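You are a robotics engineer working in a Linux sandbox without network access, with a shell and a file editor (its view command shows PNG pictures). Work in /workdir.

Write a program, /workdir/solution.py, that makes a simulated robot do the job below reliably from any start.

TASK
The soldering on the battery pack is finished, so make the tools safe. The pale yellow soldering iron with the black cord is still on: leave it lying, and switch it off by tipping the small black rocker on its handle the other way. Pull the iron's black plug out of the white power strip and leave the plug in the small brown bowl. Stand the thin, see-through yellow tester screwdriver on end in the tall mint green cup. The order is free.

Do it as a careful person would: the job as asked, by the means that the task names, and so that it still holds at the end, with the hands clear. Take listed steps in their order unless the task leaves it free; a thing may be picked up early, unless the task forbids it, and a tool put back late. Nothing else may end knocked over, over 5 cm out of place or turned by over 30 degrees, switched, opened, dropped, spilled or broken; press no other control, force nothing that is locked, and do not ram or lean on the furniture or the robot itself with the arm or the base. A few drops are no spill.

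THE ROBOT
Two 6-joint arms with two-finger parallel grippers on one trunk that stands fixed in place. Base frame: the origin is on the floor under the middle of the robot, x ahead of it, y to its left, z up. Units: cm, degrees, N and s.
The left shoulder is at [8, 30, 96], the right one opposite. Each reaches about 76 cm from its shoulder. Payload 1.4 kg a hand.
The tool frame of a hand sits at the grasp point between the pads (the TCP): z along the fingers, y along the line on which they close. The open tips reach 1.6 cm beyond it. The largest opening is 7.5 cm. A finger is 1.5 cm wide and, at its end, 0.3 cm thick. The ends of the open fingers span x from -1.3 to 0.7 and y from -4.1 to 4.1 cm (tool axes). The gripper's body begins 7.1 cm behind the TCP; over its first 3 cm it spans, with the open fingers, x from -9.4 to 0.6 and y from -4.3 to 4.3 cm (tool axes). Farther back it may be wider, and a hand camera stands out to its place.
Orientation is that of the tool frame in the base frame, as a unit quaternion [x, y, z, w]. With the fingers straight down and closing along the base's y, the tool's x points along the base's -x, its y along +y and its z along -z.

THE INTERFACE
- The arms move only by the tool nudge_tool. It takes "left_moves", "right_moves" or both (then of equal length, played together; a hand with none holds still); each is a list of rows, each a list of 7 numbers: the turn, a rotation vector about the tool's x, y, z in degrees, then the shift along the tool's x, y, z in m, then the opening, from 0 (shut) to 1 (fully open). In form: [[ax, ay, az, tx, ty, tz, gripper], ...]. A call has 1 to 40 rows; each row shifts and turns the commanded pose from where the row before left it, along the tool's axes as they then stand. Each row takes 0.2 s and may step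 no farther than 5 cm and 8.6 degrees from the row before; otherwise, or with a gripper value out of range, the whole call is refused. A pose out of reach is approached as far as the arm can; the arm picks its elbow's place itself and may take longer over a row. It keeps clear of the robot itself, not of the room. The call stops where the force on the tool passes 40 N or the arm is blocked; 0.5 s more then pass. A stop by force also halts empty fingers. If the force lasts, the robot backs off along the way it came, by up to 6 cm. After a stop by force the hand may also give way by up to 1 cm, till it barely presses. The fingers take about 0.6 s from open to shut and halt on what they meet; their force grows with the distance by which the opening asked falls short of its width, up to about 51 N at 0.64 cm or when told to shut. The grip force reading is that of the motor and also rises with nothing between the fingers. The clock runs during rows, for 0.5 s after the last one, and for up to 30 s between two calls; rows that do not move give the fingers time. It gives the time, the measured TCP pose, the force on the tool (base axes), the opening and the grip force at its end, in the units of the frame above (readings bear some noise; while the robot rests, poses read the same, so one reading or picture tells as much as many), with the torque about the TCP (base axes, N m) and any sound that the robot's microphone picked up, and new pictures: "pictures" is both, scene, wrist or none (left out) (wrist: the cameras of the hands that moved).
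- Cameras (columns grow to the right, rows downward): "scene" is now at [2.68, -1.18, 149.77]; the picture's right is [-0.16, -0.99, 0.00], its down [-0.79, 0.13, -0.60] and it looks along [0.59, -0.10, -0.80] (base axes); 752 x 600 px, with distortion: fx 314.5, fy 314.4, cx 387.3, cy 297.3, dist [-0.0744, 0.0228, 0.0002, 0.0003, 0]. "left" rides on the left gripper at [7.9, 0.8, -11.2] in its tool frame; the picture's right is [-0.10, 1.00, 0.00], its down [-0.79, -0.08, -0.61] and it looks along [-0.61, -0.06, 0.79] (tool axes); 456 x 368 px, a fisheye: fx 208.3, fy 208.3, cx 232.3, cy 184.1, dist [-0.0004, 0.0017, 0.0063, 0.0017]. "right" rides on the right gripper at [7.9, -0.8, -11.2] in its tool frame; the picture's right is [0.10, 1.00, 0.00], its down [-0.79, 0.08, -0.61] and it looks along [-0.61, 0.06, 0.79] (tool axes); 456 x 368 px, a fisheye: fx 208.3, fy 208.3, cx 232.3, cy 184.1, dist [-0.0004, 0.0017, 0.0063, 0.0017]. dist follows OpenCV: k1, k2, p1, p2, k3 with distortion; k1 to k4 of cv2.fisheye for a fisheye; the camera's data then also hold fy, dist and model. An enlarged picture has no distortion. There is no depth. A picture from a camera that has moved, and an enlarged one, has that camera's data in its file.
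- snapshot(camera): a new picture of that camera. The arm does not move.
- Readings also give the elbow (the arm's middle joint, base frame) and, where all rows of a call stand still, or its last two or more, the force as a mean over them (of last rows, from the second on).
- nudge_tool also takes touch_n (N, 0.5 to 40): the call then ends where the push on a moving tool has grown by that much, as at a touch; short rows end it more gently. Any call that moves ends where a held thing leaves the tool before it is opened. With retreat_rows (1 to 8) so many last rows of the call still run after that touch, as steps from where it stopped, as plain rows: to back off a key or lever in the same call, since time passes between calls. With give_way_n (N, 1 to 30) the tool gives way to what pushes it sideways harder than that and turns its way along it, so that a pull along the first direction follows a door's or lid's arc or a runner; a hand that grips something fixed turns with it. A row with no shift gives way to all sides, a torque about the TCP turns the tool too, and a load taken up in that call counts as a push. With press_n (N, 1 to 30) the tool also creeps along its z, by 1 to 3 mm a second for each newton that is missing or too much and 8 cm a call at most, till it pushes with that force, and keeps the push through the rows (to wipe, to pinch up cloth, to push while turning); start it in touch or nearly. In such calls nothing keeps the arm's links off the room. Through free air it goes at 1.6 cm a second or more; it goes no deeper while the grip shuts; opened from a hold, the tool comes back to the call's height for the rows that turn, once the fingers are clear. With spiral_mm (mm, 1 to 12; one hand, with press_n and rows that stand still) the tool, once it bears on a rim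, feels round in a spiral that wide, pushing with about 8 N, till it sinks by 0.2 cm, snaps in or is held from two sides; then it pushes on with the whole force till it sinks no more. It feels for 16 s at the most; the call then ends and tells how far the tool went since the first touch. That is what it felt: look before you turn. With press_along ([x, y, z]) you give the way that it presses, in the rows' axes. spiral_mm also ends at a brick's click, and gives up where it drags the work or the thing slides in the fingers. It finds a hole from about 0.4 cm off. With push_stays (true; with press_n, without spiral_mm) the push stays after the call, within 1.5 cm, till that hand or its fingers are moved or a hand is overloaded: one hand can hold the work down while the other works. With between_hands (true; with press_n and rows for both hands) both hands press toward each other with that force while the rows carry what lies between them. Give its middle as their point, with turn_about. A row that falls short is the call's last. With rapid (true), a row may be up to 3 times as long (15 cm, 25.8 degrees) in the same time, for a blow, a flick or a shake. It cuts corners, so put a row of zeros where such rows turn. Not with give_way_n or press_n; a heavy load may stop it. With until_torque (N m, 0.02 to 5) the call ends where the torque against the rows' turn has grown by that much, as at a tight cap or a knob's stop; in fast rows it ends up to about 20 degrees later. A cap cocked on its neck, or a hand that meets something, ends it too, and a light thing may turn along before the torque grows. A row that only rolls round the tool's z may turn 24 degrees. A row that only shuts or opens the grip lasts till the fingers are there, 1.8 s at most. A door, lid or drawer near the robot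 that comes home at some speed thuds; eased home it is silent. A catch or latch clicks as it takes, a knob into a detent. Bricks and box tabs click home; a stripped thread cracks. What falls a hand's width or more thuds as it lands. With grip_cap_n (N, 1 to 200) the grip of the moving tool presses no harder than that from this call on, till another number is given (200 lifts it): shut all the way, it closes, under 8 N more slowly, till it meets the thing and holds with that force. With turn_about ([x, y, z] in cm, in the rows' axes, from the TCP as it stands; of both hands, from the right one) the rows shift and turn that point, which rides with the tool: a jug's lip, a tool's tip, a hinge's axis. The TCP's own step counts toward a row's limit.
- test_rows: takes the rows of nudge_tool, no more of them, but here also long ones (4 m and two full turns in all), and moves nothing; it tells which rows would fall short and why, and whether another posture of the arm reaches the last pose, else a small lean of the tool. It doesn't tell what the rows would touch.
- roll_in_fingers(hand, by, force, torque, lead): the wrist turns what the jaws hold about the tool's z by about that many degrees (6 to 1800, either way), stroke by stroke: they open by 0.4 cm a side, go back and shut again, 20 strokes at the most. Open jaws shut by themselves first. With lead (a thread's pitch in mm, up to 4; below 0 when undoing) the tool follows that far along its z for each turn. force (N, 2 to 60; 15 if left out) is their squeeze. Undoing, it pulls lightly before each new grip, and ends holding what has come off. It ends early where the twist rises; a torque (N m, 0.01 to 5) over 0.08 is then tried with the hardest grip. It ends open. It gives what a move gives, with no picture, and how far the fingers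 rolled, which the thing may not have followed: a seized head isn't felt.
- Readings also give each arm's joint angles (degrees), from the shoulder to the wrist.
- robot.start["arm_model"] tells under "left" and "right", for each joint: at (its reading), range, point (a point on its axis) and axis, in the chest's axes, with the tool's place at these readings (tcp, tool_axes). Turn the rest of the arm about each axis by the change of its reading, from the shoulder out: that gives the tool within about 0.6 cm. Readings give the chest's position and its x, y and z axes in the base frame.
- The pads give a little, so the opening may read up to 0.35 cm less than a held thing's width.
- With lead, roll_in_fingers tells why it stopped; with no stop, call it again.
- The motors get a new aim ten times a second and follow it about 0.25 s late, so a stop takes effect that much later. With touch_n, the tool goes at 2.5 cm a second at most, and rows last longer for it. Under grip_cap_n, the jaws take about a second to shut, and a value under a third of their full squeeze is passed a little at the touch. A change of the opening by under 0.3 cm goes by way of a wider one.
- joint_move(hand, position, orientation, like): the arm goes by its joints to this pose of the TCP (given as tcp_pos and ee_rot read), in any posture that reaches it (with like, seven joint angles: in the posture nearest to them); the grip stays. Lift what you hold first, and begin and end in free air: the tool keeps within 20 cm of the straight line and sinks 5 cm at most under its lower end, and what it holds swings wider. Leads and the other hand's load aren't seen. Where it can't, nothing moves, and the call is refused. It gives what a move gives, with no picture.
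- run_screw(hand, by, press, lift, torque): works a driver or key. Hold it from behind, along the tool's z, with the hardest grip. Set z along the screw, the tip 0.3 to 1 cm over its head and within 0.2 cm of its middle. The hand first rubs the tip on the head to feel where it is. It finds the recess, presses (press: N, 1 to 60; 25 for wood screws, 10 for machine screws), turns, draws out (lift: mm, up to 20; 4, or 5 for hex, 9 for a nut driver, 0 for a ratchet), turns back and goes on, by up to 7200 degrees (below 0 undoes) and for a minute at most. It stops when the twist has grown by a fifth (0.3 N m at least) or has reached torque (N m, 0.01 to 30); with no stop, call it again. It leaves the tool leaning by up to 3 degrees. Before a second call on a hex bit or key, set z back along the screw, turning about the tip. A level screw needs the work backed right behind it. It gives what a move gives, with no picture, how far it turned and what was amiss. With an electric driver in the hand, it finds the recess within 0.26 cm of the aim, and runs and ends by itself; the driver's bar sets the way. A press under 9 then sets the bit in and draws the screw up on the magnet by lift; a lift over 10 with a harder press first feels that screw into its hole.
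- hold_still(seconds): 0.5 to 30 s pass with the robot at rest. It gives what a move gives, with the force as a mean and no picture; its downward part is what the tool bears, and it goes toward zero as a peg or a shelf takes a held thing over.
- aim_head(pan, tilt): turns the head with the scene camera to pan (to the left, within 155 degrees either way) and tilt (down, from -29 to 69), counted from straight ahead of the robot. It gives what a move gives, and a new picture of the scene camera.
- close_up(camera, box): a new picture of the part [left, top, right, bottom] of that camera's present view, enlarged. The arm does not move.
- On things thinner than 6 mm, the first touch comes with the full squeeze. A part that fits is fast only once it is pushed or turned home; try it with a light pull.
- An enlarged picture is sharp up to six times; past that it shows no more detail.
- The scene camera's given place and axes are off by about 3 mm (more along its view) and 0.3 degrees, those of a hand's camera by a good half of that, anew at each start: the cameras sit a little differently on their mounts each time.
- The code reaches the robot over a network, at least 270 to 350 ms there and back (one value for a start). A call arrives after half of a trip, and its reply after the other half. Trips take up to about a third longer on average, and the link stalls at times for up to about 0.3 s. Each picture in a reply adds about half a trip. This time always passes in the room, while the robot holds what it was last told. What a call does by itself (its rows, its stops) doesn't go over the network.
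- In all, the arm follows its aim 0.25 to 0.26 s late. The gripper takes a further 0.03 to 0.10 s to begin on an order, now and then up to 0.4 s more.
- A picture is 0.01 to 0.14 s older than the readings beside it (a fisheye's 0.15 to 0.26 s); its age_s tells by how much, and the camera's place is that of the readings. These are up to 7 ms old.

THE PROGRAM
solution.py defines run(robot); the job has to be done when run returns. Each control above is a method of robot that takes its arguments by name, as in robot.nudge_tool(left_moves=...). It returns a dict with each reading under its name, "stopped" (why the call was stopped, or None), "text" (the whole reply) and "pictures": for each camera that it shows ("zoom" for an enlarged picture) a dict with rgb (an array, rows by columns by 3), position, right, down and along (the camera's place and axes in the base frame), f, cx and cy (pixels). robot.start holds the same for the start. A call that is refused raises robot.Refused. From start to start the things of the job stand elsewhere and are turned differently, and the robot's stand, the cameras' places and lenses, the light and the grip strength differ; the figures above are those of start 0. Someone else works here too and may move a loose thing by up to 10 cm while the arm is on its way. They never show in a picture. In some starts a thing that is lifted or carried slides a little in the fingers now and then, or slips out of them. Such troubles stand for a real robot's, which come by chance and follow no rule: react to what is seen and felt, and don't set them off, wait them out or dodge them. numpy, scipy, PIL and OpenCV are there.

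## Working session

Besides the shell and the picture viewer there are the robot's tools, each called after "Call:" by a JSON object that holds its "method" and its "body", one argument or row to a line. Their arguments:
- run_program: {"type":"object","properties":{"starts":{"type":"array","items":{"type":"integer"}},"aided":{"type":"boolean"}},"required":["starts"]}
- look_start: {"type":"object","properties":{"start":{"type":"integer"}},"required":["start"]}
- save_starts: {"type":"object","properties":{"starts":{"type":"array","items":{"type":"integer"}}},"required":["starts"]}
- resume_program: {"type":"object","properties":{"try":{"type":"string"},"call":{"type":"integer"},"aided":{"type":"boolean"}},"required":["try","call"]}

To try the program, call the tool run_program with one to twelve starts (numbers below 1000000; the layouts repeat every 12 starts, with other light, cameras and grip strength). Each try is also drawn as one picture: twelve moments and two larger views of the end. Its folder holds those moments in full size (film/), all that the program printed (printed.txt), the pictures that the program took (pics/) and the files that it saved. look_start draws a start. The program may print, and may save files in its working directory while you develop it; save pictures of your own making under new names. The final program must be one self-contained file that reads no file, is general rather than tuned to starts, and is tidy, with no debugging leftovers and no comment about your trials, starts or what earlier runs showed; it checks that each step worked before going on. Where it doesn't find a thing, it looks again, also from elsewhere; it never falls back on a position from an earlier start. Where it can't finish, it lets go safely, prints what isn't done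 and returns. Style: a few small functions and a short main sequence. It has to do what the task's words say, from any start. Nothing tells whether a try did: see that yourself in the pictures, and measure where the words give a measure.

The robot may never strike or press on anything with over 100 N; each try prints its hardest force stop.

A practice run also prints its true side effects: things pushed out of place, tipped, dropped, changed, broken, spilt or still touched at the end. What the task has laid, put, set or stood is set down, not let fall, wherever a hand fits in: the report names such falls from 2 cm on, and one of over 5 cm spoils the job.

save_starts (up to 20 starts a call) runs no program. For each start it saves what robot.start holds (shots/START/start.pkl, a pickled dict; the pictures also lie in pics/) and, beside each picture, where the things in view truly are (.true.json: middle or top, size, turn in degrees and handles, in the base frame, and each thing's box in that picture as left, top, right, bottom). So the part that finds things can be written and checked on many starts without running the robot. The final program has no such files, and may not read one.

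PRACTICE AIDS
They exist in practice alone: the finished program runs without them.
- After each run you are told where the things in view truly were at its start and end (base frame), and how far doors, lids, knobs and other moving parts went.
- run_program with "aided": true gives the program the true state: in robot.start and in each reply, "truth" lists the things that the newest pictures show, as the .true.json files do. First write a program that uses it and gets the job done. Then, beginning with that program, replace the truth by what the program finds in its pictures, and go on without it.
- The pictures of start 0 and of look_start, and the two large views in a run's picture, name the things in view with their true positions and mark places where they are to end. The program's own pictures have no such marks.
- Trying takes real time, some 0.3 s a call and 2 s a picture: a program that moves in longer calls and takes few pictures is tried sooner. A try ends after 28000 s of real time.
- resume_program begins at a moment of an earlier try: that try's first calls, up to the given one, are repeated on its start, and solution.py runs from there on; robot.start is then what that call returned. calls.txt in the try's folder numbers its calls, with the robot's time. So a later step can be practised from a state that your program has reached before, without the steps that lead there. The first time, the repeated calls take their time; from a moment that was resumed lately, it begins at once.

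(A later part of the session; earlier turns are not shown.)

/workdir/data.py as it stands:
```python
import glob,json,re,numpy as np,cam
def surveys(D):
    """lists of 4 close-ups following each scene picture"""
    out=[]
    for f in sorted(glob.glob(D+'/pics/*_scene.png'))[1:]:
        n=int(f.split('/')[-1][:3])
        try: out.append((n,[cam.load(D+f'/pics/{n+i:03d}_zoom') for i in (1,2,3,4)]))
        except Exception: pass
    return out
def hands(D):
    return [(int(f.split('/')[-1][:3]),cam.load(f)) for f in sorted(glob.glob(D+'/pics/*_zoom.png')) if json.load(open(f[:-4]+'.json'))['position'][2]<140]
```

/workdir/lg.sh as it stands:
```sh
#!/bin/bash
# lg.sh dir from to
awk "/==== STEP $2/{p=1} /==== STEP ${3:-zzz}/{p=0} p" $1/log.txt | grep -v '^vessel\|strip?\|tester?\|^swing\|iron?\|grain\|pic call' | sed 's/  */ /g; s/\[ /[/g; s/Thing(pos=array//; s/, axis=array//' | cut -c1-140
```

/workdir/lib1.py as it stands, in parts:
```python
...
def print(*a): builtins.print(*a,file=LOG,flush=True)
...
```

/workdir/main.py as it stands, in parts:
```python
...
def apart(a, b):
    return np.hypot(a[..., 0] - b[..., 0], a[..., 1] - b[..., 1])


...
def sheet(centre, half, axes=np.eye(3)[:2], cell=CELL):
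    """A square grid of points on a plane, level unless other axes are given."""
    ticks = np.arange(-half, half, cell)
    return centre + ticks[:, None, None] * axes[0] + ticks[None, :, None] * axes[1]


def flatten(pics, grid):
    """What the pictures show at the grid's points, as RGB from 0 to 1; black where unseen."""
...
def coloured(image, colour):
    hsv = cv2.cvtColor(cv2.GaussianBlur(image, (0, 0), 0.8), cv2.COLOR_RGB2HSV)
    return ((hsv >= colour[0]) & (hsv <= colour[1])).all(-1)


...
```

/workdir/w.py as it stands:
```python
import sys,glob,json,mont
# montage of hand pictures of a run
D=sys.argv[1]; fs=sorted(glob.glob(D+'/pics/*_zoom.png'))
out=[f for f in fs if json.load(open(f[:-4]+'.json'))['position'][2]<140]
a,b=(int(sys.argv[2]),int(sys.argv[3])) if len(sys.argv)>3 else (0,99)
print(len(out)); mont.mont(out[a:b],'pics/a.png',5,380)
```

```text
truly, parts that move: iron switch turns from -12 (shut) to 12 (open) degrees: 12 at the start, -12 to 12 on the way, -12 at the end; tweezers leg turns from 0 (shut) to 5 (open) degrees: -0 at the start, -0 to -0 on the way, -0 at the end; grey spare knob turns from -135 (shut) to 135 (open) degrees: -0 at the start, -0 to -0 on the way, -0 at the end; work lamp head turns from -35 (shut) to 35 (open) degrees: -0 at the start, -0 to -0 on the way, -0 at the end; black spare knob turns from -135 (shut) to 135 (open) degrees: -0 at the start, -0 to -0 on the way, -0 at the end; power strip switch turns from -12 (shut) to 12 (open) degrees: 12 at the start, 12 to 12 on the way, 12 at the end; glue gun trigger turns from 0 (shut) to 20 (open) degrees: -0 at the start, -0 to -0 on the way, -0 at the end
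unplug: the hand was stopped
park: the arm was stopped on its way
Done: switching the iron off
Done: leaving its plug in the bowl
Done: standing the tester in the cup

start 151: the program ran to its end; ended at 367 s after 153 calls; force stops 0; side effects: none; picture: runs/015_start151/film.png
truly, at the start (base frame, cm): iron switch middle [40.5, -11.4, 77.3], turned to 12.0 degrees (shut -12.0, open 12.0); iron plug middle [74.5, -45.5, 79.6], turned -90.0 degrees; brown scrap bowl middle [63.7, -31.9, 76.4], turned -37.0 degrees; neon mains tester middle [51.3, 4.4, 75.7], turned -81.0 degrees; mint pen cup middle [59.7, -11.4, 79.6], turned 86.0 degrees; tweezers leg middle [38.7, 23.7, 75.4], turned to -0.0 degrees (shut 0.0, open 5.0); steel tweezers middle [38.7, 25.1, 75.4], turned -69.0 degrees; white balance wire middle [37.2, 11.5, 79.7]; red power lead middle [32.5, 11.2, 79.0]; grey power lead middle [45.9, 19.1, 77.9]; grey spare knob middle [46.6, 44.0, 78.5], turned to -0.0 degrees (shut -135.0, open 135.0); bare battery pack middle [39.7, 12.4, 77.3], turned -106.0 degrees; work lamp head middle [61.2, 24.3, 91.9], turned to -0.0 degrees (shut -35.0, open 35.0); direct socket middle [51.4, 43.2, 80.5], turned -88.0 degrees; black spare knob middle [46.6, 46.6, 78.5], turned to -0.0 degrees (shut -135.0, open 135.0); battery case lid middle [50.2, 27.2, 76.5], turned 88.0 degrees
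truly, at the end (base frame, cm): iron switch middle [40.4, -11.5, 77.3], turned to -12.0 degrees (shut -12.0, open 12.0); iron plug middle [75.3, -46.1, 81.0], turned -93.0 degrees; brown scrap bowl middle [63.7, -31.9, 76.4], turned -37.0 degrees; neon mains tester middle [59.0, -12.2, 81.8], turned -127.0 degrees; mint pen cup middle [59.7, -11.4, 79.6], turned 86.0 degrees; black spare knob middle [46.6, 46.6, 78.5], turned to -0.0 degrees (shut -135.0, open 135.0); grey spare knob middle [46.6, 44.0, 78.5], turned to -0.0 degrees (shut -135.0, open 135.0); bulb-limited socket middle [51.2, 49.7, 80.5], turned -88.0 degrees; test bulb middle [57.1, 50.4, 87.6], turned -88.0 degrees; direct socket middle [51.4, 43.2, 80.5], turned -88.0 degrees; finished battery pack middle [45.0, -57.0, 78.6], turned -80.0 degrees; mains test box middle [53.4, 47.2, 79.6], turned -88.0 degrees; red half case middle [45.0, -47.8, 76.0], turned -87.0 degrees; finished battery pack middle [48.0, -70.0, 78.6], turned -104.0 degrees; tweezers leg middle [38.7, 23.7, 75.4], turned to -0.0 degrees (shut 0.0, open 5.0); steel tweezers middle [38.7, 25.1, 75.4], turned -69.0 degrees
truly, parts that move: iron switch turns from -12 (shut) to 12 (open) degrees: 12 at the start, -12 to 12 on the way, -12 at the end; tweezers leg turns from 0 (shut) to 5 (open) degrees: -0 at the start, -0 to -0 on the way, -0 at the end; grey spare knob turns from -135 (shut) to 135 (open) degrees: -0 at the start, -0 to -0 on the way, -0 at the end; work lamp head turns from -35 (shut) to 35 (open) degrees: -0 at the start, -0 to -0 on the way, -0 at the end; black spare knob turns from -135 (shut) to 135 (open) degrees: -0 at the start, -0 to -0 on the way, -0 at the end; power strip switch turns from -12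 (shut) to 12 (open) degrees: 12 at the start, 12 to 12 on the way, 12 at the end; glue gun trigger turns from 0 (shut) to 20 (open) degrees: -0 at the start, -0 to -0 on the way, -0 at the end; rosin box lid turns from 0 (shut) to 140 (open) degrees: -0 at the start, -0 to -0 on the way, -0 at the end
unplug: the hand was stopped
unplug: the hand was stopped
unplug: the hand was stopped
unplug: the hand was stopped
unplug: the hand was stopped
Done: switching the iron off
Not done: leaving its plug in the bowl
Done: standing the tester in the cup

start 152: the program ran to its end; ended at 224 s after 97 calls; force stops 0; side effects: none; picture: runs/015_start152/film.png
truly, at the start (base frame, cm): iron switch middle [30.5, -6.4, 77.3], turned to 12.0 degrees (shut -12.0, open 12.0); iron plug middle [64.5, -40.5, 79.6], turned -90.0 degrees; brown scrap bowl middle [59.2, -27.6, 76.4], turned -4.0 degrees; neon mains tester middle [41.3, 9.4, 75.7], turned -81.0 degrees; mint pen cup middle [54.0, -15.7, 79.6], turned -93.0 degrees; work lamp head middle [51.2, 29.3, 91.9], turned to -0.0 degrees (shut -35.0, open 35.0); yellow balance wire middle [27.8, 19.0, 79.5]; grey power lead middle [35.9, 24.1, 77.9]; white balance wire middle [27.2, 16.5, 79.7]; steel tweezers middle [28.7, 30.1, 75.4], turned -69.0 degrees; tweezers leg middle [28.7, 28.7, 75.4], turned to -0.0 degrees (shut 0.0, open 5.0); solder wire middle [41.3, 24.2, 78.0]; red power lead middle [22.5, 16.2, 79.0]; bare battery pack middle [29.7, 17.4, 77.3], turned -106.0 degrees; battery case lid middle [40.2, 32.2, 76.5], turned 88.0 degrees; pink wire offcut middle [37.1, 25.0, 75.1]
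truly, at the end (base frame, cm): iron switch middle [30.4, -6.5, 77.3], turned to -12.0 degrees (shut -12.0, open 12.0); iron plug middle [60.7, -27.2, 76.6], turned -155.0 degrees; brown scrap bowl middle [59.2, -27.6, 76.4], turned -4.0 degrees; neon mains tester middle [53.8, -17.5, 82.3], turned -80.0 degrees; mint pen cup middle [54.0, -15.7, 79.6], turned -93.0 degrees; test bulb middle [47.1, 55.4, 87.6], turned -88.0 degrees; black spare knob middle [36.6, 51.6, 78.5], turned to -0.0 degrees (shut -135.0, open 135.0); grey spare knob middle [36.6, 49.0, 78.5], turned to -0.0 degrees (shut -135.0, open 135.0); bulb-limited socket middle [41.2, 54.7, 80.5], turned -88.0 degrees; direct socket middle [41.4, 48.2, 80.5], turned -88.0 degrees; mains test box middle [43.4, 52.2, 79.6], turned -88.0 degrees; finished battery pack middle [35.0, -52.0, 78.6], turned -80.0 degrees; finished battery pack middle [38.0, -65.0, 78.6], turned -104.0 degrees; 5 volt power module middle [58.5, 54.7, 90.2], turned -90.0 degrees; glue gun plug middle [43.4, 38.7, 75.8], turned -98.0 degrees; glue gun cord middle [39.8, 35.2, 75.1]
truly, parts that move: iron switch turns from -12 (shut) to 12 (open) degrees: 12 at the start, -12 to 12 on the way, -12 at the end; work lamp head turns from -35 (shut) to 35 (open) degrees: -0 at the start, -0 to -0 on the way, -0 at the end; tweezers leg turns from 0 (shut) to 5 (open) degrees: -0 at the start, -0 to -0 on the way, -0 at the end; black spare knob turns from -135 (shut) to 135 (open) degrees: -0 at the start, -0 to -0 on the way, -0 at the end; grey spare knob turns from -135 (shut) to 135 (open) degrees: -0 at the start, -0 to -0 on the way, -0 at the end; power strip switch turns from -12 (shut) to 12 (open) degrees: 12 at the start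, 12 to 12 on the way, 12 at the end; glue gun trigger turns from 0 (shut) to 20 (open) degrees: -0 at the start, -0 to -0 on the way, -0 at the end
Done: switching the iron off
Done: leaving its plug in the bowl
Done: standing the tester in the cup

start 153: the program ran to its end; ended at 328 s after 178 calls; force stops 0; side effects: none; picture: runs/015_start153/film.png
truly, at the start (base frame, cm): iron switch middle [40.5, -6.4, 77.3], turned to 12.0 degrees (shut -12.0, open 12.0); iron plug middle [74.5, -40.5, 79.6], turned -90.0 degrees; brown scrap bowl middle [58.7, -32.1, 76.4], turned 178.0 degrees; neon mains tester middle [51.3, 9.4, 75.7], turned -81.0 degrees; mint pen cup middle [63.6, -7.8, 79.6], turned -137.0 degrees; red power lead middle [32.5, 16.2, 79.0]; tweezers leg middle [38.7, 28.7, 75.4], turned to -0.0 degrees (shut 0.0, open 5.0); steel tweezers middle [38.7, 30.1, 75.4], turned -69.0 degrees; grey power lead middle [45.9, 24.1, 77.9]; bare battery pack middle [39.7, 17.4, 77.3], turned -106.0 degrees; work lamp head middle [61.2, 29.3, 91.9], turned to -0.0 degrees (shut -35.0, open 35.0); battery case lid middle [50.2, 32.2, 76.5], turned 88.0 degrees; glue gun cord middle [49.8, 35.2, 75.1]; grey spare knob middle [46.6, 49.0, 78.5], turned to -0.0 degrees (shut -135.0, open 135.0); solder spool middle [52.5, 24.0, 76.3], turned -90.0 degrees; red half case middle [45.0, -42.8, 76.0], turned -87.0 degrees
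truly, at the end (base frame, cm): iron switch middle [40.4, -6.5, 77.3], turned to -12.0 degrees (shut -12.0, open 12.0); iron plug middle [75.7, -34.0, 76.4], turned 75.0 degrees; brown scrap bowl middle [58.7, -32.1, 76.4], turned 178.0 degrees; neon mains tester middle [63.0, -8.7, 81.8], turned -140.0 degrees; mint pen cup middle [63.6, -7.8, 79.6], turned -137.0 degrees; black spare knob middle [46.6, 51.6, 78.5], turned to -0.0 degrees (shut -135.0, open 135.0); grey spare knob middle [46.6, 49.0, 78.5], turned to -0.0 degrees (shut -135.0, open 135.0); bulb-limited socket middle [51.2, 54.7, 80.5], turned -88.0 degrees; direct socket middle [51.4, 48.2, 80.5], turned -88.0 degrees; test bulb middle [57.1, 55.4, 87.6], turned -88.0 degrees; mains test box middle [53.4, 52.2, 79.6], turned -88.0 degrees; finished battery pack middle [45.0, -52.0, 78.6], turned -80.0 degrees; tweezers leg middle [38.7, 28.7, 75.4], turned to -0.0 degrees (shut 0.0, open 5.0); steel tweezers middle [38.7, 30.1, 75.4], turned -69.0 degrees; glue gun cord middle [49.8, 35.2, 75.1]; glue gun plug middle [53.4, 38.7, 75.8], turned -98.0 degrees
truly, parts that move: iron switch turns from -12 (shut) to 12 (open) degrees: 12 at the start, -12 to 12 on the way, -12 at the end; tweezers leg turns from 0 (shut) to 5 (open) degrees: -0 at the start, -0 to -0 on the way, -0 at the end; work lamp head turns from -35 (shut) to 35 (open) degrees: -0 at the start, -0 to -0 on the way, -0 at the end; grey spare knob turns from -135 (shut) to 135 (open) degrees: -0 at the start, -0 to -0 on the way, -0 at the end; black spare knob turns from -135 (shut) to 135 (open) degrees: -0 at the start, -0 to -0 on the way, -0 at the end; power strip switch turns from -12 (shut) to 12 (open) degrees: 12 at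 the start, 12 to 12 on the way, 12 at the end; test box switch turns from -12 (shut) to 12 (open) degrees: 12 at the start, 12 to 12 on the way, 12 at the end; glue gun trigger turns from 0 (shut) to 20 (open) degrees: -0 at the start, -0 to -0 on the way, -0 at the end
unplug: it slipped out of the fingers
unplug: the plug is not to be seen
unplug: the plug is not to be seen
unplug: the plug is not to be seen
unplug: the plug is not to be seen
Done: switching the iron off
Not done: leaving its plug in the bowl
Done: standing the tester in the cup

start 154: the program ran to its end; ended at 214 s after 94 calls; force stops 0; side effects: none; picture: runs/015_start154/film.png
truly, at the start (base frame, cm): iron switch middle [35.5, -6.4, 77.3], turned to 12.0 degrees (shut -12.0, open 12.0); iron plug middle [69.5, -40.5, 79.6], turned -90.0 degrees; brown scrap bowl middle [64.9, -31.5, 76.4], turned -159.0 degrees; neon mains tester middle [47.8, 6.8, 75.7], turned -99.0 degrees; mint pen cup middle [57.1, -7.8, 79.6], turned -88.0 degrees; white balance wire middle [32.2, 16.5, 79.7]; tweezers leg middle [33.7, 28.7, 75.4], turned to -0.0 degrees (shut 0.0, open 5.0); steel tweezers middle [33.7, 30.1, 75.4], turned -69.0 degrees; grey power lead middle [40.9, 24.1, 77.9]; red power lead middle [27.5, 16.2, 79.0]; work lamp head middle [56.2, 29.3, 91.9], turned to -0.0 degrees (shut -35.0, open 35.0); bare battery pack middle [34.7, 17.4, 77.3], turned -106.0 degrees; solder wire middle [46.3, 24.2, 78.0]; pink wire offcut middle [42.1, 25.0, 75.1]; battery case lid middle [45.2, 32.2, 76.5], turned 88.0 degrees; glue gun cord middle [44.8, 35.2, 75.1]
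truly, at the end (base frame, cm): iron switch middle [35.4, -6.5, 77.3], turned to -12.0 degrees (shut -12.0, open 12.0); iron plug middle [66.0, -32.0, 77.0], turned -66.0 degrees; brown scrap bowl middle [64.9, -31.5, 76.4], turned -159.0 degrees; neon mains tester middle [56.5, -8.7, 81.8], turned -122.0 degrees; mint pen cup middle [57.1, -7.8, 79.6], turned -88.0 degrees; black spare knob middle [41.6, 51.6, 78.5], turned to -0.0 degrees (shut -135.0, open 135.0); grey spare knob middle [41.6, 49.0, 78.5], turned to -0.0 degrees (shut -135.0, open 135.0); test bulb middle [52.1, 55.4, 87.6], turned -88.0 degrees; bulb-limited socket middle [46.2, 54.7, 80.5], turned -88.0 degrees; direct socket middle [46.4, 48.2, 80.5], turned -88.0 degrees; mains test box middle [48.4, 52.2, 79.6], turned -88.0 degrees; finished battery pack middle [40.0, -52.0, 78.6], turned -80.0 degrees; finished battery pack middle [43.0, -65.0, 78.6], turned -104.0 degrees; glue gun plug middle [48.4, 38.7, 75.8], turned -98.0 degrees; steel tweezers middle [33.7, 30.1, 75.4], turned -69.0 degrees; tweezers leg middle [33.7, 28.7, 75.4], turned to -0.0 degrees (shut 0.0, open 5.0)
truly, parts that move: iron switch turns from -12 (shut) to 12 (open) degrees: 12 at the start, -12 to 12 on the way, -12 at the end; tweezers leg turns from 0 (shut) to 5 (open) degrees: -0 at the start, -0 to -0 on the way, -0 at the end; work lamp head turns from -35 (shut) to 35 (open) degrees: -0 at the start, -0 to -0 on the way, -0 at the end; black spare knob turns from -135 (shut) to 135 (open) degrees: -0 at the start, -0 to -0 on the way, -0 at the end; grey spare knob turns from -135 (shut) to 135 (open) degrees: -0 at the start, -0 to -0 on the way, -0 at the end; power strip switch turns from -12 (shut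) to 12 (open) degrees: 12 at the start, 12 to 12 on the way, 12 at the end; glue gun trigger turns from 0 (shut) to 20 (open) degrees: -0 at the start, -0 to -0 on the way, -0 at the end
Done: switching the iron off
Done: leaving its plug in the bowl
Done: standing the tester in the cup

start 155: the program ran to its end; ended at 219 s after 99 calls; force stops 0; side effects: none; picture: runs/015_start155/film.png
truly, at the start (base frame, cm): iron switch middle [35.5, -1.4, 77.3], turned to 12.0 degrees (shut -12.0, open 12.0); iron plug middle [69.5, -35.5, 79.6], turned -90.0 degrees; brown scrap bowl middle [55.4, -17.9, 76.4], turned -161.0 degrees; neon mains tester middle [47.6, 14.3, 75.7], turned -89.0 degrees; mint pen cup middle [62.0, -2.2, 79.6], turned -2.0 degrees; yellow balance wire middle [32.8, 24.0, 79.5]; white balance wire middle [32.2, 21.5, 79.7]; red power lead middle [27.5, 21.2, 79.0]; grey power lead middle [40.9, 29.1, 77.9]; bare battery pack middle [34.7, 22.4, 77.3], turned -106.0 degrees; tweezers leg middle [33.7, 33.7, 75.4], turned to -0.0 degrees (shut 0.0, open 5.0); steel tweezers middle [33.7, 35.1, 75.4], turned -69.0 degrees; work lamp head middle [56.2, 34.3, 91.9], turned to -0.0 degrees (shut -35.0, open 35.0); solder wire middle [46.3, 29.2, 78.0]; pink wire offcut middle [42.1, 30.0, 75.1]; solder spool middle [47.5, 29.0, 76.3], turned -90.0 degrees
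truly, at the end (base frame, cm): iron switch middle [35.4, -1.5, 77.3], turned to -12.0 degrees (shut -12.0, open 12.0); iron plug middle [55.1, -17.7, 76.4], turned -164.0 degrees; brown scrap bowl middle [55.4, -17.9, 76.4], turned -161.0 degrees; neon mains tester middle [62.4, -1.1, 81.8], turned 47.0 degrees; mint pen cup middle [62.1, -2.2, 79.6], turned -2.0 degrees; grey spare knob middle [41.6, 54.0, 78.5], turned to -0.0 degrees (shut -135.0, open 135.0); black spare knob middle [41.6, 56.6, 78.5], turned to -0.0 degrees (shut -135.0, open 135.0); direct socket middle [46.4, 53.2, 80.5], turned -88.0 degrees; test bulb middle [52.1, 60.4, 87.6], turned -88.0 degrees; bulb-limited socket middle [46.2, 59.7, 80.5], turned -88.0 degrees; steel tweezers middle [33.7, 35.1, 75.4], turned -69.0 degrees; tweezers leg middle [33.7, 33.7, 75.4], turned to -0.0 degrees (shut 0.0, open 5.0); mains test box middle [48.4, 57.2, 79.6], turned -88.0 degrees; glue gun cord middle [44.8, 40.2, 75.1]; glue gun plug middle [48.4, 43.7, 75.8], turned -98.0 degrees; work lamp head middle [56.2, 34.3, 91.9], turned to -0.0 degrees (shut -35.0, open 35.0)
truly, parts that move: iron switch turns from -12 (shut) to 12 (open) degrees: 12 at the start, -12 to 12 on the way, -12 at the end; tweezers leg turns from 0 (shut) to 5 (open) degrees: -0 at the start, -0 to -0 on the way, -0 at the end; work lamp head turns from -35 (shut) to 35 (open) degrees: -0 at the start, -0 to -0 on the way, -0 at the end; grey spare knob turns from -135 (shut) to 135 (open) degrees: -0 at the start, -0 to -0 on the way, -0 at the end; black spare knob turns from -135 (shut) to 135 (open) degrees: -0 at the start, -0 to -0 on the way, -0 at the end; power strip switch turns from -12 (shut) to 12 (open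) degrees: 12 at the start, 12 to 12 on the way, 12 at the end; glue gun trigger turns from 0 (shut) to 20 (open) degrees: -0 at the start, -0 to -0 on the way, -0 at the end
Done: switching the iron off
Done: leaving its plug in the bowl
Done: standing the tester in the cup
```

```bash
cd /workdir && grep -m6 '^vessel' runs/015_start147/log.txt; ls runs/015_start147/pics | head -12; echo; ./lg.sh runs/015_start150 "unplug 0" "stow"; echo; ./lg.sh runs/015_start151 "unplug 0" "unplug 2"; echo; ./lg.sh runs/015_start153 "unplug 0" "unplug 1"
```

```text
vessel 9.2 [[0.96, 54.6, -17.6]]
vessel 2.7 [[0.8, 69.32, -30.03]]
vessel 9.2 [[0.96, 54.6, -17.6]]
vessel 2.7 [[0.79, 69.32, -30.03]]
vessel 2.7 [[0.79, 69.32, -30.03]]
vessel 9.2 [[0.96, 54.52, -17.71], [0.4, 63.56, 61.28]]
000_left.json
000_left.png
000_right.json
000_right.png
000_scene.json
000_scene.png
004_scene.json
004_scene.png
005_zoom.json
005_zoom.png
006_zoom.json
006_zoom.png

==== STEP unplug 0
FOUND bowl [74.78 -36.48 75. ]
FOUND plug ([75.34, -45.55, 78.1 ])([0., 1., 0.]))
 mv 59.3 r 5 [17.08 -59.09 102.25] F [0.8 -1.5 1.1] w 4.98 
best right [74.72 -45.23 79.44] -27.0 62.0 [-8.72 76.02 32.48 10.09 19.43 10.71] 2.0 1.66
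 mv 63.4 r 16 [37.14 -33.88 102.4 ] F [-6.5 -0.7 -4.2] w 4.98 
 mv 68.2 r 19 [74.98 -45.15 88.24] F [2.4 -0.9 1. ] w 4.98 
look right True [0.65 0.21 -1.18 -1.77 2.83 2.73] tcp [74.74 -45.24 88.2 ]
best right [74.76 -45.25 79.48] -27.0 60.0 [-9.73 72.96 34.7 11.92 16.13 12.26] 2.0 1.65
 mv 71.5 r 4 [74.64 -44.95 83.71] F [-5.9 1.2 0.2] w 4.98 
look right False [0.65 0.21 -1.18 -1.77 2.83 2.73] tcp [73.99 -45.16 84.89]
best right [74.76 -45.25 79.48] -27.0 60.0 [-9.73 72.96 34.7 11.92 16.13 12.26] 2.0 1.65
 mv 74.9 r 3 [75. -45.29 83.38] F [1. -0.4 2.3] w 4.98 
 mv 76.8 r 5 [74.66 -45.3 79.93] F [-3. 1.9 0.1] w 4.98 
 mv 78.2 r 2 [74.67 -45.26 79.42] F [-6.4 2. 2. ] w 4.98 
 mv 80.2 r 5 [74.78 -45.32 79.46] F [-3.3 1. 2.5] w 2.6 
 mv 85.9 r 21 [74.66 -45.25 87.04] F [-1.6 1. -2.8] w 2.6 heard: pop
best right [73.87 -37.01 78.18] -6.16 46.5 [-4.22 74.14 27.42 29.37 2.1 -21.88] 0.43 -0.39
 mv 90.3 r 17 [74.34 -35.83 86.03] F [-3.2 -0.2 -0.1] w 2.6 
 TRUE plug (73.6, -36.3, 86.2, -52.0, 24) [83.1, 89.2]
look right True [0. -0.09 -0.94 -1.59 1.56 3.32] tcp [73.69 -36.04 87.21]
RECHECK [75.25 -36.89 75. ]
held Rod(foot=array([1.99, 0.05, 1.99])([0.87, 0. , 0.5 ]), length=5.7) Rod(foot=array([1.99, 0.05, 1.99]), axis=array([0.87, 0. , 0.5 ]), l
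 mv 93.5 r 3 [73.69 -36.12 86.27] F [-1.6 0.4 0.1] w 2.6 right hand out of reach, approached as far as the arm can: row 1 (row 1: the arm is
SETBACK unplug the hand was stopped
 mv 94.9 r 3 [72.76 -36.04 85.22] F [1.2 -0.1 -1.8] w 2.6 
 mv 96.4 r 26 [72.87 -36.02 86.35] F [-0.3 -0.4 -2.6] w 2.6 right hand out of reach, approached as far as the arm can: row 2 (row 2: the arm
SETBACK park the arm was stopped on its way
 mv 97.9 r 3 [72.75 -36.05 87.5 ] F [-1.8 0.1 -1.8] w 2.6 right hand out of reach, approached as far as the arm can: row 3 (row 3: the arm i
 mv 104.0 r 26 [37.49 -33.37 101.91] F [2. -0.6 2.1] w 2.6 
 mv 111.3 r 31 [16.88 -59.58 101.39] F [-0.7 1.9 -1.1] w 2.6 
 TRUE plug (17.2, -58.9, 101.4, -135.0, 45) [98.5, 104.3]
==== STEP unplug 1
FOUND bowl [74.86 -36.39 75. ]
best right [74.16 -36.19 78.22] -20.0 60.0 [-1.61 71.01 41.62 8.12 17.86 12.69] 1.43 2.11
 mv 123.1 r 25 [37.21 -30.07 101.77] F [3.2 -1.2 1.6] w 2.6 
 mv 129.6 r 27 [74.37 -35.79 88.26] F [-10.5 -0.1 0.9] w 2.6 
 TRUE plug (74.8, -36.1, 88.2, -84.0, 1) [85.3, 91.0]
look right True [0.59 -0.03 -0.95 -2.23 2.62 2.98] tcp [74.37 -35.7 89.2 ]
RECHECK [74.46 -36.42 75. ]
held Rod(foot=array([1.99, 0.05, 1.99])([0.87, 0. , 0.5 ]), length=5.7) Rod(foot=array([1.99, 0.05, 1.99]), axis=array([0.87, 0. , 0.5 ]), l
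 mv 132.4 r 4 [74.22 -36.04 85.45] F [3.5 0.3 0.6] w 2.6 
 mv 133.8 r 2 [74.2 -36.11 85.46] F [5.7 0.8 -2. ] w 2.6 
 mv 135.1 r 2 [74.16 -36.13 86.26] F [13.3 0.9 -1.1] w 2.6 
 mv 137.2 r 6 [74.51 -36.3 83.6 ] F [0.1 -0.1 1.4] w 2.6 
 mv 139.3 r 6 [74.11 -36.38 79.33] F [-6.5 -0.4 1.6] w 2.6 
 mv 140.8 r 3 [74.3 -36.22 78.31] F [-6.8 0.8 1.1] w 2.6 
 TRUE plug (74.1, -36.4, 78.3, -84.0, 1) [75.4, 81.1]
 mv 143.5 r 5 [74.34 -36.26 78.36] F [-2.8 -0.5 1.7] w 3.99 
 TRUE plug (74.6, -36.4, 78.2, -85.0, 11) [75.3, 81.2]
 mv 147.7 r 13 [74.39 -35.99 87.06] F [0.2 0.7 -2.2] w 3.99 
 mv 152.3 r 18 [38.04 -30.17 100.58] F [2.7 0. 1.8] w 3.99 
 mv 156.9 r 18 [17.63 -59.49 100.32] F [1.1 2.3 -1.6] w 3.99 
FOUND bowl [74.78 -36.52 75. ]
in bowl 6.27

==== STEP unplug 0
FOUND bowl [64.71 -32.86 75. ]
FOUND plug ([75.98, -46.66, 78.1 ])([0.01, -1. , 0. ]))
 mv 62.8 r 5 [17.56 -60.52 102.41] F [0. 0.7 1. ] w 4.96 
best right [75.38 -46.39 79.48] -24.0 60.0 [-9.73 75.34 32.65 11.15 13.83 7.74] 1.63 1.54
 mv 66.9 r 16 [37.75 -36.04 102.25] F [0.6 -1. 0.8] w 4.96 
 mv 71.8 r 19 [75.44 -46.32 88.18] F [-13.9 2.2 0.7] w 4.96 
look right True [1.35 -1.07 -0.64 0.21 2. 2.57] tcp [74.61 -45.13 88.24]
best right [75.38 -46.39 79.48] -24.0 60.0 [-9.81 72.89 36.39 9.82 14.42 8.64] 1.63 1.54
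 mv 74.8 r 5 [75.55 -46.36 84.67] F [0.5 0. 1.7] w 4.96 
look right True [1.32 -1.05 -0.66 0.27 1.81 2.66] tcp [74.2 -45.29 85.31]
best right [75.38 -46.39 79.48] -24.0 60.0 [-9.79 73.1 35.77 10.4 14.55 8.62] 1.63 1.54
 mv 77.5 r 4 [75.28 -46.38 81.92] F [-2.7 0.9 2. ] w 4.96 
 mv 78.9 r 3 [75.23 -46.36 79.86] F [-6.3 0.6 0.6] w 4.96 
 mv 80.2 r 2 [75.63 -46.41 80.28] F [-2.7 0.2 2.4] w 4.96 
 mv 81.5 r 2 [75.52 -46.43 79.7 ] F [-0.3 0.3 2.2] w 4.96 
 mv 83.5 r 5 [75.57 -46.48 79.72] F [2.3 -0.6 2.2] w 2.58 
 mv 89.3 r 22 [75.26 -46.36 86.82] F [3.8 -0.3 -2.4] w 2.58 heard: pop
best right [64.12 -32.15 77.97] -6.84 21.72 [-3.62 62.65 41.38 52.53 2.35 46.19] 1.91 -0.92
 mv 94.1 r 19 [65.33 -34.62 85.01] F [6.1 -1.5 -0.7] w 2.58 
 TRUE plug (63.6, -33.8, 85.1, -117.0, 46) [82.1, 88.0]
look right True [0.65 -0.87 -0.35 1.12 1.25 2.1 ] tcp [64.01 -33.57 85.67]
RECHECK [64.55 -32.94 75. ]
held Rod(foot=array([2.34, -0.02, 1.94])([0.87, 0. , 0.5 ]), length=5.7) Rod(foot=array([2.34, -0.02, 1.94]), axis=array([0.87, 0. , 0.5 ]),
 mv 96.8 r 3 [65.04 -34.44 86.6 ] F [-4.9 0.3 -0.3] w 2.58 right hand out of reach, approached as far as the arm can: row 2 (row 2: the arm 
SETBACK unplug the hand was stopped
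 mv 98.3 r 3 [64.65 -34.42 87.08] F [0.8 -0.5 -1.1] w 2.58 right hand out of reach, approached as far as the arm can: row 3 (row 3: the arm 
 mv 103.4 r 21 [39.17 -31.1 102.25] F [6.9 -0.4 3.3] w 2.58 
 mv 109.4 r 25 [17.28 -59.85 101.89] F [3. -4. 1.6] w 2.58 
 TRUE plug (17.2, -58.6, 101.4, -141.0, 47) [98.6, 104.3]
==== STEP unplug 1
FOUND bowl [64.71 -32.86 75. ]
best right [63.92 -32.49 78.25] -9.94 26.0 [-1.66 62.91 41. 49.15 5.53 21.99] 2.0 -0.74
 mv 120.9 r 25 [38.03 -30.54 101.93] F [-1.3 -1. -2.1] w 2.58 
 mv 126.2 r 22 [65.12 -33.13 85.09] F [-0.4 0. -2.1] w 2.58 
 TRUE plug (64.6, -32.4, 85.3, -92.0, 36) [82.3, 88.4]
look right True [1.03 -0.72 0.98 0.79 -0.75 2.31] tcp [64.47 -32.26 85.44]
RECHECK [64.59 -32.99 75. ]
held Rod(foot=array([2.34, -0.02, 1.94])([0.87, 0. , 0.5 ]), length=5.7) Rod(foot=array([2.34, -0.02, 1.94]), axis=array([0.87, 0. , 0.5 ]),
 mv 128.9 r 2 [65.66 -33.16 86.05] F [0.9 0.2 -1.8] w 2.58 right hand out of reach, approached as far as the arm can: row 2 (row 2: the arm 
SETBACK unplug the hand was stopped
 mv 130.4 r 4 [65.63 -33.11 87.36] F [1.1 -0.1 -2.7] w 2.58 right hand out of reach, approached as far as the arm can: row 3 (row 3: the arm
 mv 135.8 r 22 [38.63 -30.72 103.62] F [3.7 0.6 0.9] w 2.58 
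 mv 141.7 r 25 [17.46 -60. 103.77] F [-0.1 3.5 -2.8] w 2.58 
 TRUE plug (17.0, -58.9, 102.0, -141.0, 46) [99.1, 104.8]

==== STEP unplug 0
FOUND bowl [59.1 -32.14 75. ]
FOUND plug ([75.18, -40.66, 78.1 ])([0., -1., 0.]))
 mv 116.1 r 5 [17.51 -60.44 100.66] F [0.9 -3. 1.1] w 5.06 
best right [74.68 -40.5 79.59] -18.0 54.0 [-6.84 72.24 32.85 20.32 6.29 9.07] 0.85 1.17
 mv 120.2 r 16 [37.53 -34.33 100.83] F [-2.7 0.4 -0.7] w 5.06 
 mv 124.9 r 19 [74.82 -40.46 87.34] F [1.7 -1. 1. ] w 5.06 
look right False [0.72 -1.21 -0.44 -3.37 1.86 -0.78] tcp [74.1 -39.25 87.78]
best right [74.68 -40.5 79.59] -18.0 54.0 [-6.84 72.24 32.85 20.32 6.29 9.07] 0.85 1.17
 mv 130.6 r 4 [74.48 -40.42 84.16] F [3.9 -0.3 2.1] w 5.06 
look right False [0.72 -1.21 -0.44 -3.37 1.86 -0.78] tcp [73.76 -39.21 84.6 ]
best right [74.68 -40.5 79.59] -18.0 54.0 [-6.84 72.24 32.85 20.32 6.29 9.07] 0.85 1.17
 mv 135.7 r 4 [74.68 -40.49 82.59] F [-3.5 0.3 1.3] w 5.06 
 mv 137.3 r 4 [75.25 -40.73 81.64] F [-0.5 -1.1 2.5] w 5.06 
 mv 138.9 r 4 [75.04 -40.78 80.55] F [-0.7 0.4 5.9] w 5.06 
 mv 140.3 r 3 [75.02 -40.79 80.5 ] F [-2.1 0.9 6.4] w 5.06 
 mv 141.8 r 3 [75. -40.72 80.43] F [-7. 1.5 8.4] w 5.06 
 mv 143.1 r 2 [75. -40.8 80.38] F [-6.5 0.7 9. ] w 5.06 
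 mv 144.3 r 2 [75.03 -40.71 80.35] F [0. 0.7 10.6] w 5.06 
 mv 146.3 r 5 [74.88 -41.64 80.26] F [-3.8 -1.5 10.4] w 2.55 
 TRUE plug (74.6, -40.5, 79.6, -90.0, 3) [76.7, 82.4]
 mv 152.2 r 23 [74.63 -41.8 83.04] F [10.3 -1.1 -2.2] w 1.91 
best right [58.92 -32.04 78.15] -16.44 11.76 [-4.93 60.78 43.62 62.5 -1.27 48.3 ] 2.0 -0.97
 mv 155.8 r 24 [68.68 -38.21 90.88] F [-6.7 1.3 -1.2] w 0.0 stopped in row 14 (right hand): the held thing left the tool; the commanded pose
SETBACK unplug it slipped out of the fingers
 mv 157.9 r 5 [68.72 -38.21 90.75] F [4.7 -0.9 1.9] w 1.5 
 mv 161.8 r 15 [38.8 -33.55 101.76] F [3.5 -0.9 1.5] w 1.5 
 mv 166.0 r 17 [17.45 -60.67 101.55] F [1.8 -1.8 0.2] w 1.5 
 TRUE plug (75.7, -34.0, 76.4, 75.0, 106) [74.4, 78.4]
FOUND bowl [59.12 -32.14 75. ]
in bowl 0.0
```

```bash
cd /workdir && python3 - <<'E'
import data, main as m, numpy as np, cv2
S=data.surveys('runs/015_start147')
pics=S[0][1]
grid=m.sheet(np.array([69.2,-29.9,75+2.7]),14)
im=m.flatten(pics,grid)
mask=m.coloured(im,m.BROWN)
out=np.hstack([im, np.where(mask[...,None],im+[0.3,0,0],im)])[::-1,::-1]
cv2.imwrite('pics/a.png',cv2.resize(np.clip(out[...,::-1]*255,0,255).astype(np.uint8),None,fx=2,fy=2))
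hsv=cv2.cvtColor(cv2.GaussianBlur(im,(0,0),0.8),cv2.COLOR_RGB2HSV)
ins=m.apart(grid,np.array([69.2,-29.9]))<3.5
print(np.percentile(hsv[ins],[5,25,50,75,95],axis=0))
out=m.apart(grid,np.array([60,-29.9]))<2.5
print(np.percentile(hsv[out],[5,25,50,75,95],axis=0))
E
```

```text
[[19.30304909  0.47709206  0.21634012]
 [21.6656971   0.51422226  0.25383469]
 [22.38227463  0.56008554  0.29080409]
 [22.94532394  0.61223626  0.32322931]
 [23.68166962  0.72870457  0.35135949]]
[[20.78085327  0.26744151  0.13863399]
 [22.58971596  0.28206003  0.16134506]
 [23.65495682  0.2924878   0.19451986]
 [24.78955841  0.32744658  0.20256002]
 [26.3515873   0.36977319  0.20835229]]
```

View /workdir/pics/a.png

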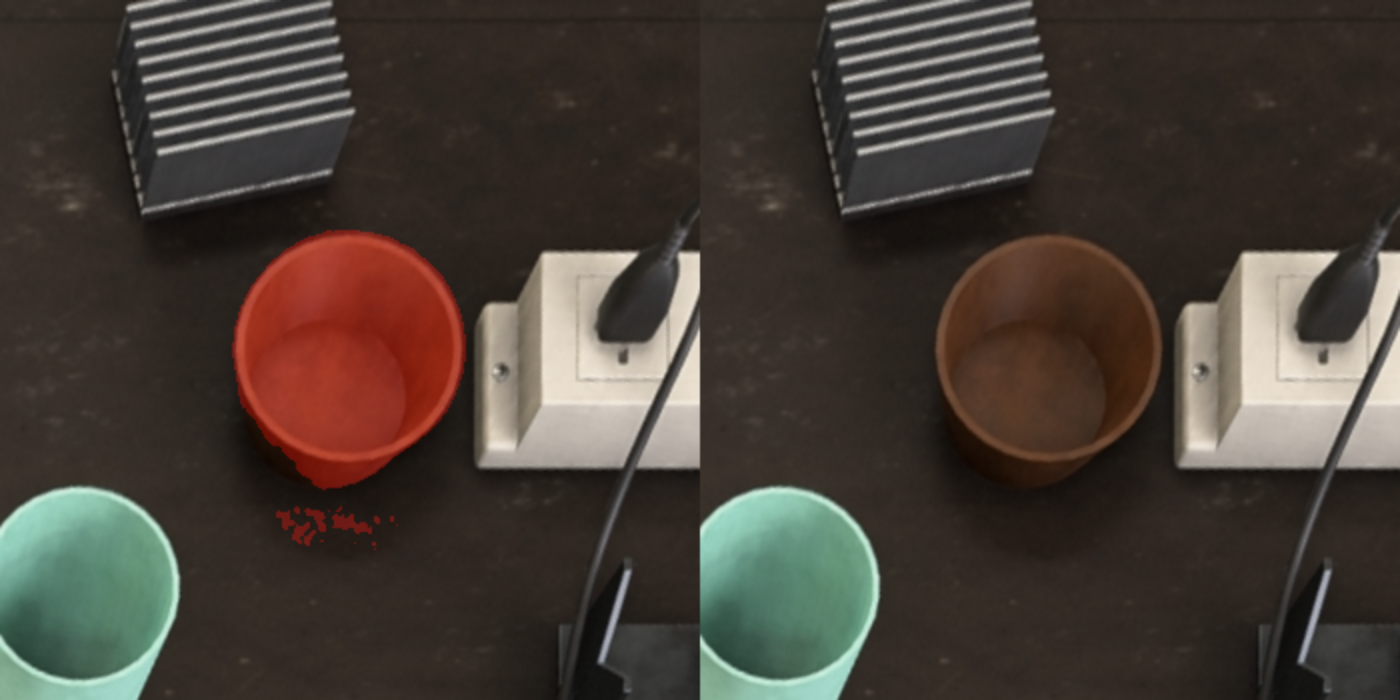

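```bash
cd /workdir && grep -h "out of reach" runs/015_start15[01]/log.txt | cut -c1-420 | head -4; grep -c "look right True" runs/015_*/log.txt | tr '\n' ' '; echo; grep -c "look .* False" runs/015_*/log.txt| tr '\n' ' '; echo; awk '/STEP switch_off 0/{p=1} /STEP unplug 1/{p=0} p' runs/015_start153/log.txt | grep 'grain\|look\|pic call\|SETBACK\|STEP' | cut -c1-150 | head -70; python3 w.py runs/015_start153 0 15
```

```text
  mv 93.5 r 3 [ 73.69 -36.12  86.27] F [-1.6  0.4  0.1] w 2.6  right hand out of reach, approached as far as the arm can: row 1 (row 1: the arm is stretched; short by 0.5 cm and 0.0 degrees)
  mv 96.4 r 26 [ 72.87 -36.02  86.35] F [-0.3 -0.4 -2.6] w 2.6  right hand out of reach, approached as far as the arm can: row 2 (row 2: the arm is stretched; short by 0.4 cm and 0.0 degrees)
  mv 97.9 r 3 [ 72.75 -36.05  87.5 ] F [-1.8  0.1 -1.8] w 2.6  right hand out of reach, approached as far as the arm can: row 3 (row 3: the arm is stretched; short by 0.5 cm and 0.0 degrees)
  mv 96.8 r 3 [ 65.04 -34.44  86.6 ] F [-4.9  0.3 -0.3] w 2.58  right hand out of reach, approached as far as the arm can: row 2 (row 2: the arm can't take that pose from this posture; short by 0.5 cm and 0.0 degrees)
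runs/015_start144/log.txt:10 runs/015_start145/log.txt:8 runs/015_start146/log.txt:8 runs/015_start147/log.txt:5 runs/015_start148/log.txt:8 runs/015_start149/log.txt:8 runs/015_start150/log.txt:8 runs/015_start151/log.txt:11 runs/015_start152/log.txt:8 runs/015_start153/log.txt:7 runs/015_start154/log.txt:8 runs/015_start155/log.txt:9 
runs/015_start144/log.txt:0 runs/015_start145/log.txt:0 runs/015_start146/log.txt:0 runs/015_start147/log.txt:0 runs/015_start148/log.txt:0 runs/015_start149/log.txt:0 runs/015_start150/log.txt:1 runs/015_start151/log.txt:1 runs/015_start152/log.txt:0 runs/015_start153/log.txt:2 runs/015_start154/log.txt:0 runs/015_start155/log.txt:1 
==== STEP switch_off 0
  pic call 11
  grain 5 536
look right True [ 0.82 -1.26 -0.34 -3.03  1.96 -0.82] tcp [40.47 -6.8  86.74]
  pic call 13
  grain 5 453
look right True [ 0.79 -1.4  -0.38 -3.16  2.   -0.89] tcp [40.19 -5.77 82.28]
  pic call 26
==== STEP switch_off 1
  pic call 38
  grain 5 489
look right True [ 0.8  -1.3  -0.47 -3.26  1.91 -0.87] tcp [39.63 -5.61 85.88]
  pic call 41
  grain 5 399
look right True [ 0.72 -1.21 -0.44 -3.37  1.86 -0.78] tcp [39.73 -5.47 82.14]
  pic call 50
==== STEP unplug 0
  pic call 62
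  grain 5 170
  grain 5 176
  grain 5 172
  grain 5 81
  grain 5 170
  grain 40 14
look right False [ 0.72 -1.21 -0.44 -3.37  1.86 -0.78] tcp [ 74.1  -39.25  87.78]
  pic call 64
  grain 5 100
  grain 5 100
  grain 5 98
  grain 5 100
  grain 5 100
  grain 40 13
look right False [ 0.72 -1.21 -0.44 -3.37  1.86 -0.78] tcp [ 73.76 -39.21  84.6 ]
  pic call 73
SETBACK unplug it slipped out of the fingers
14
```

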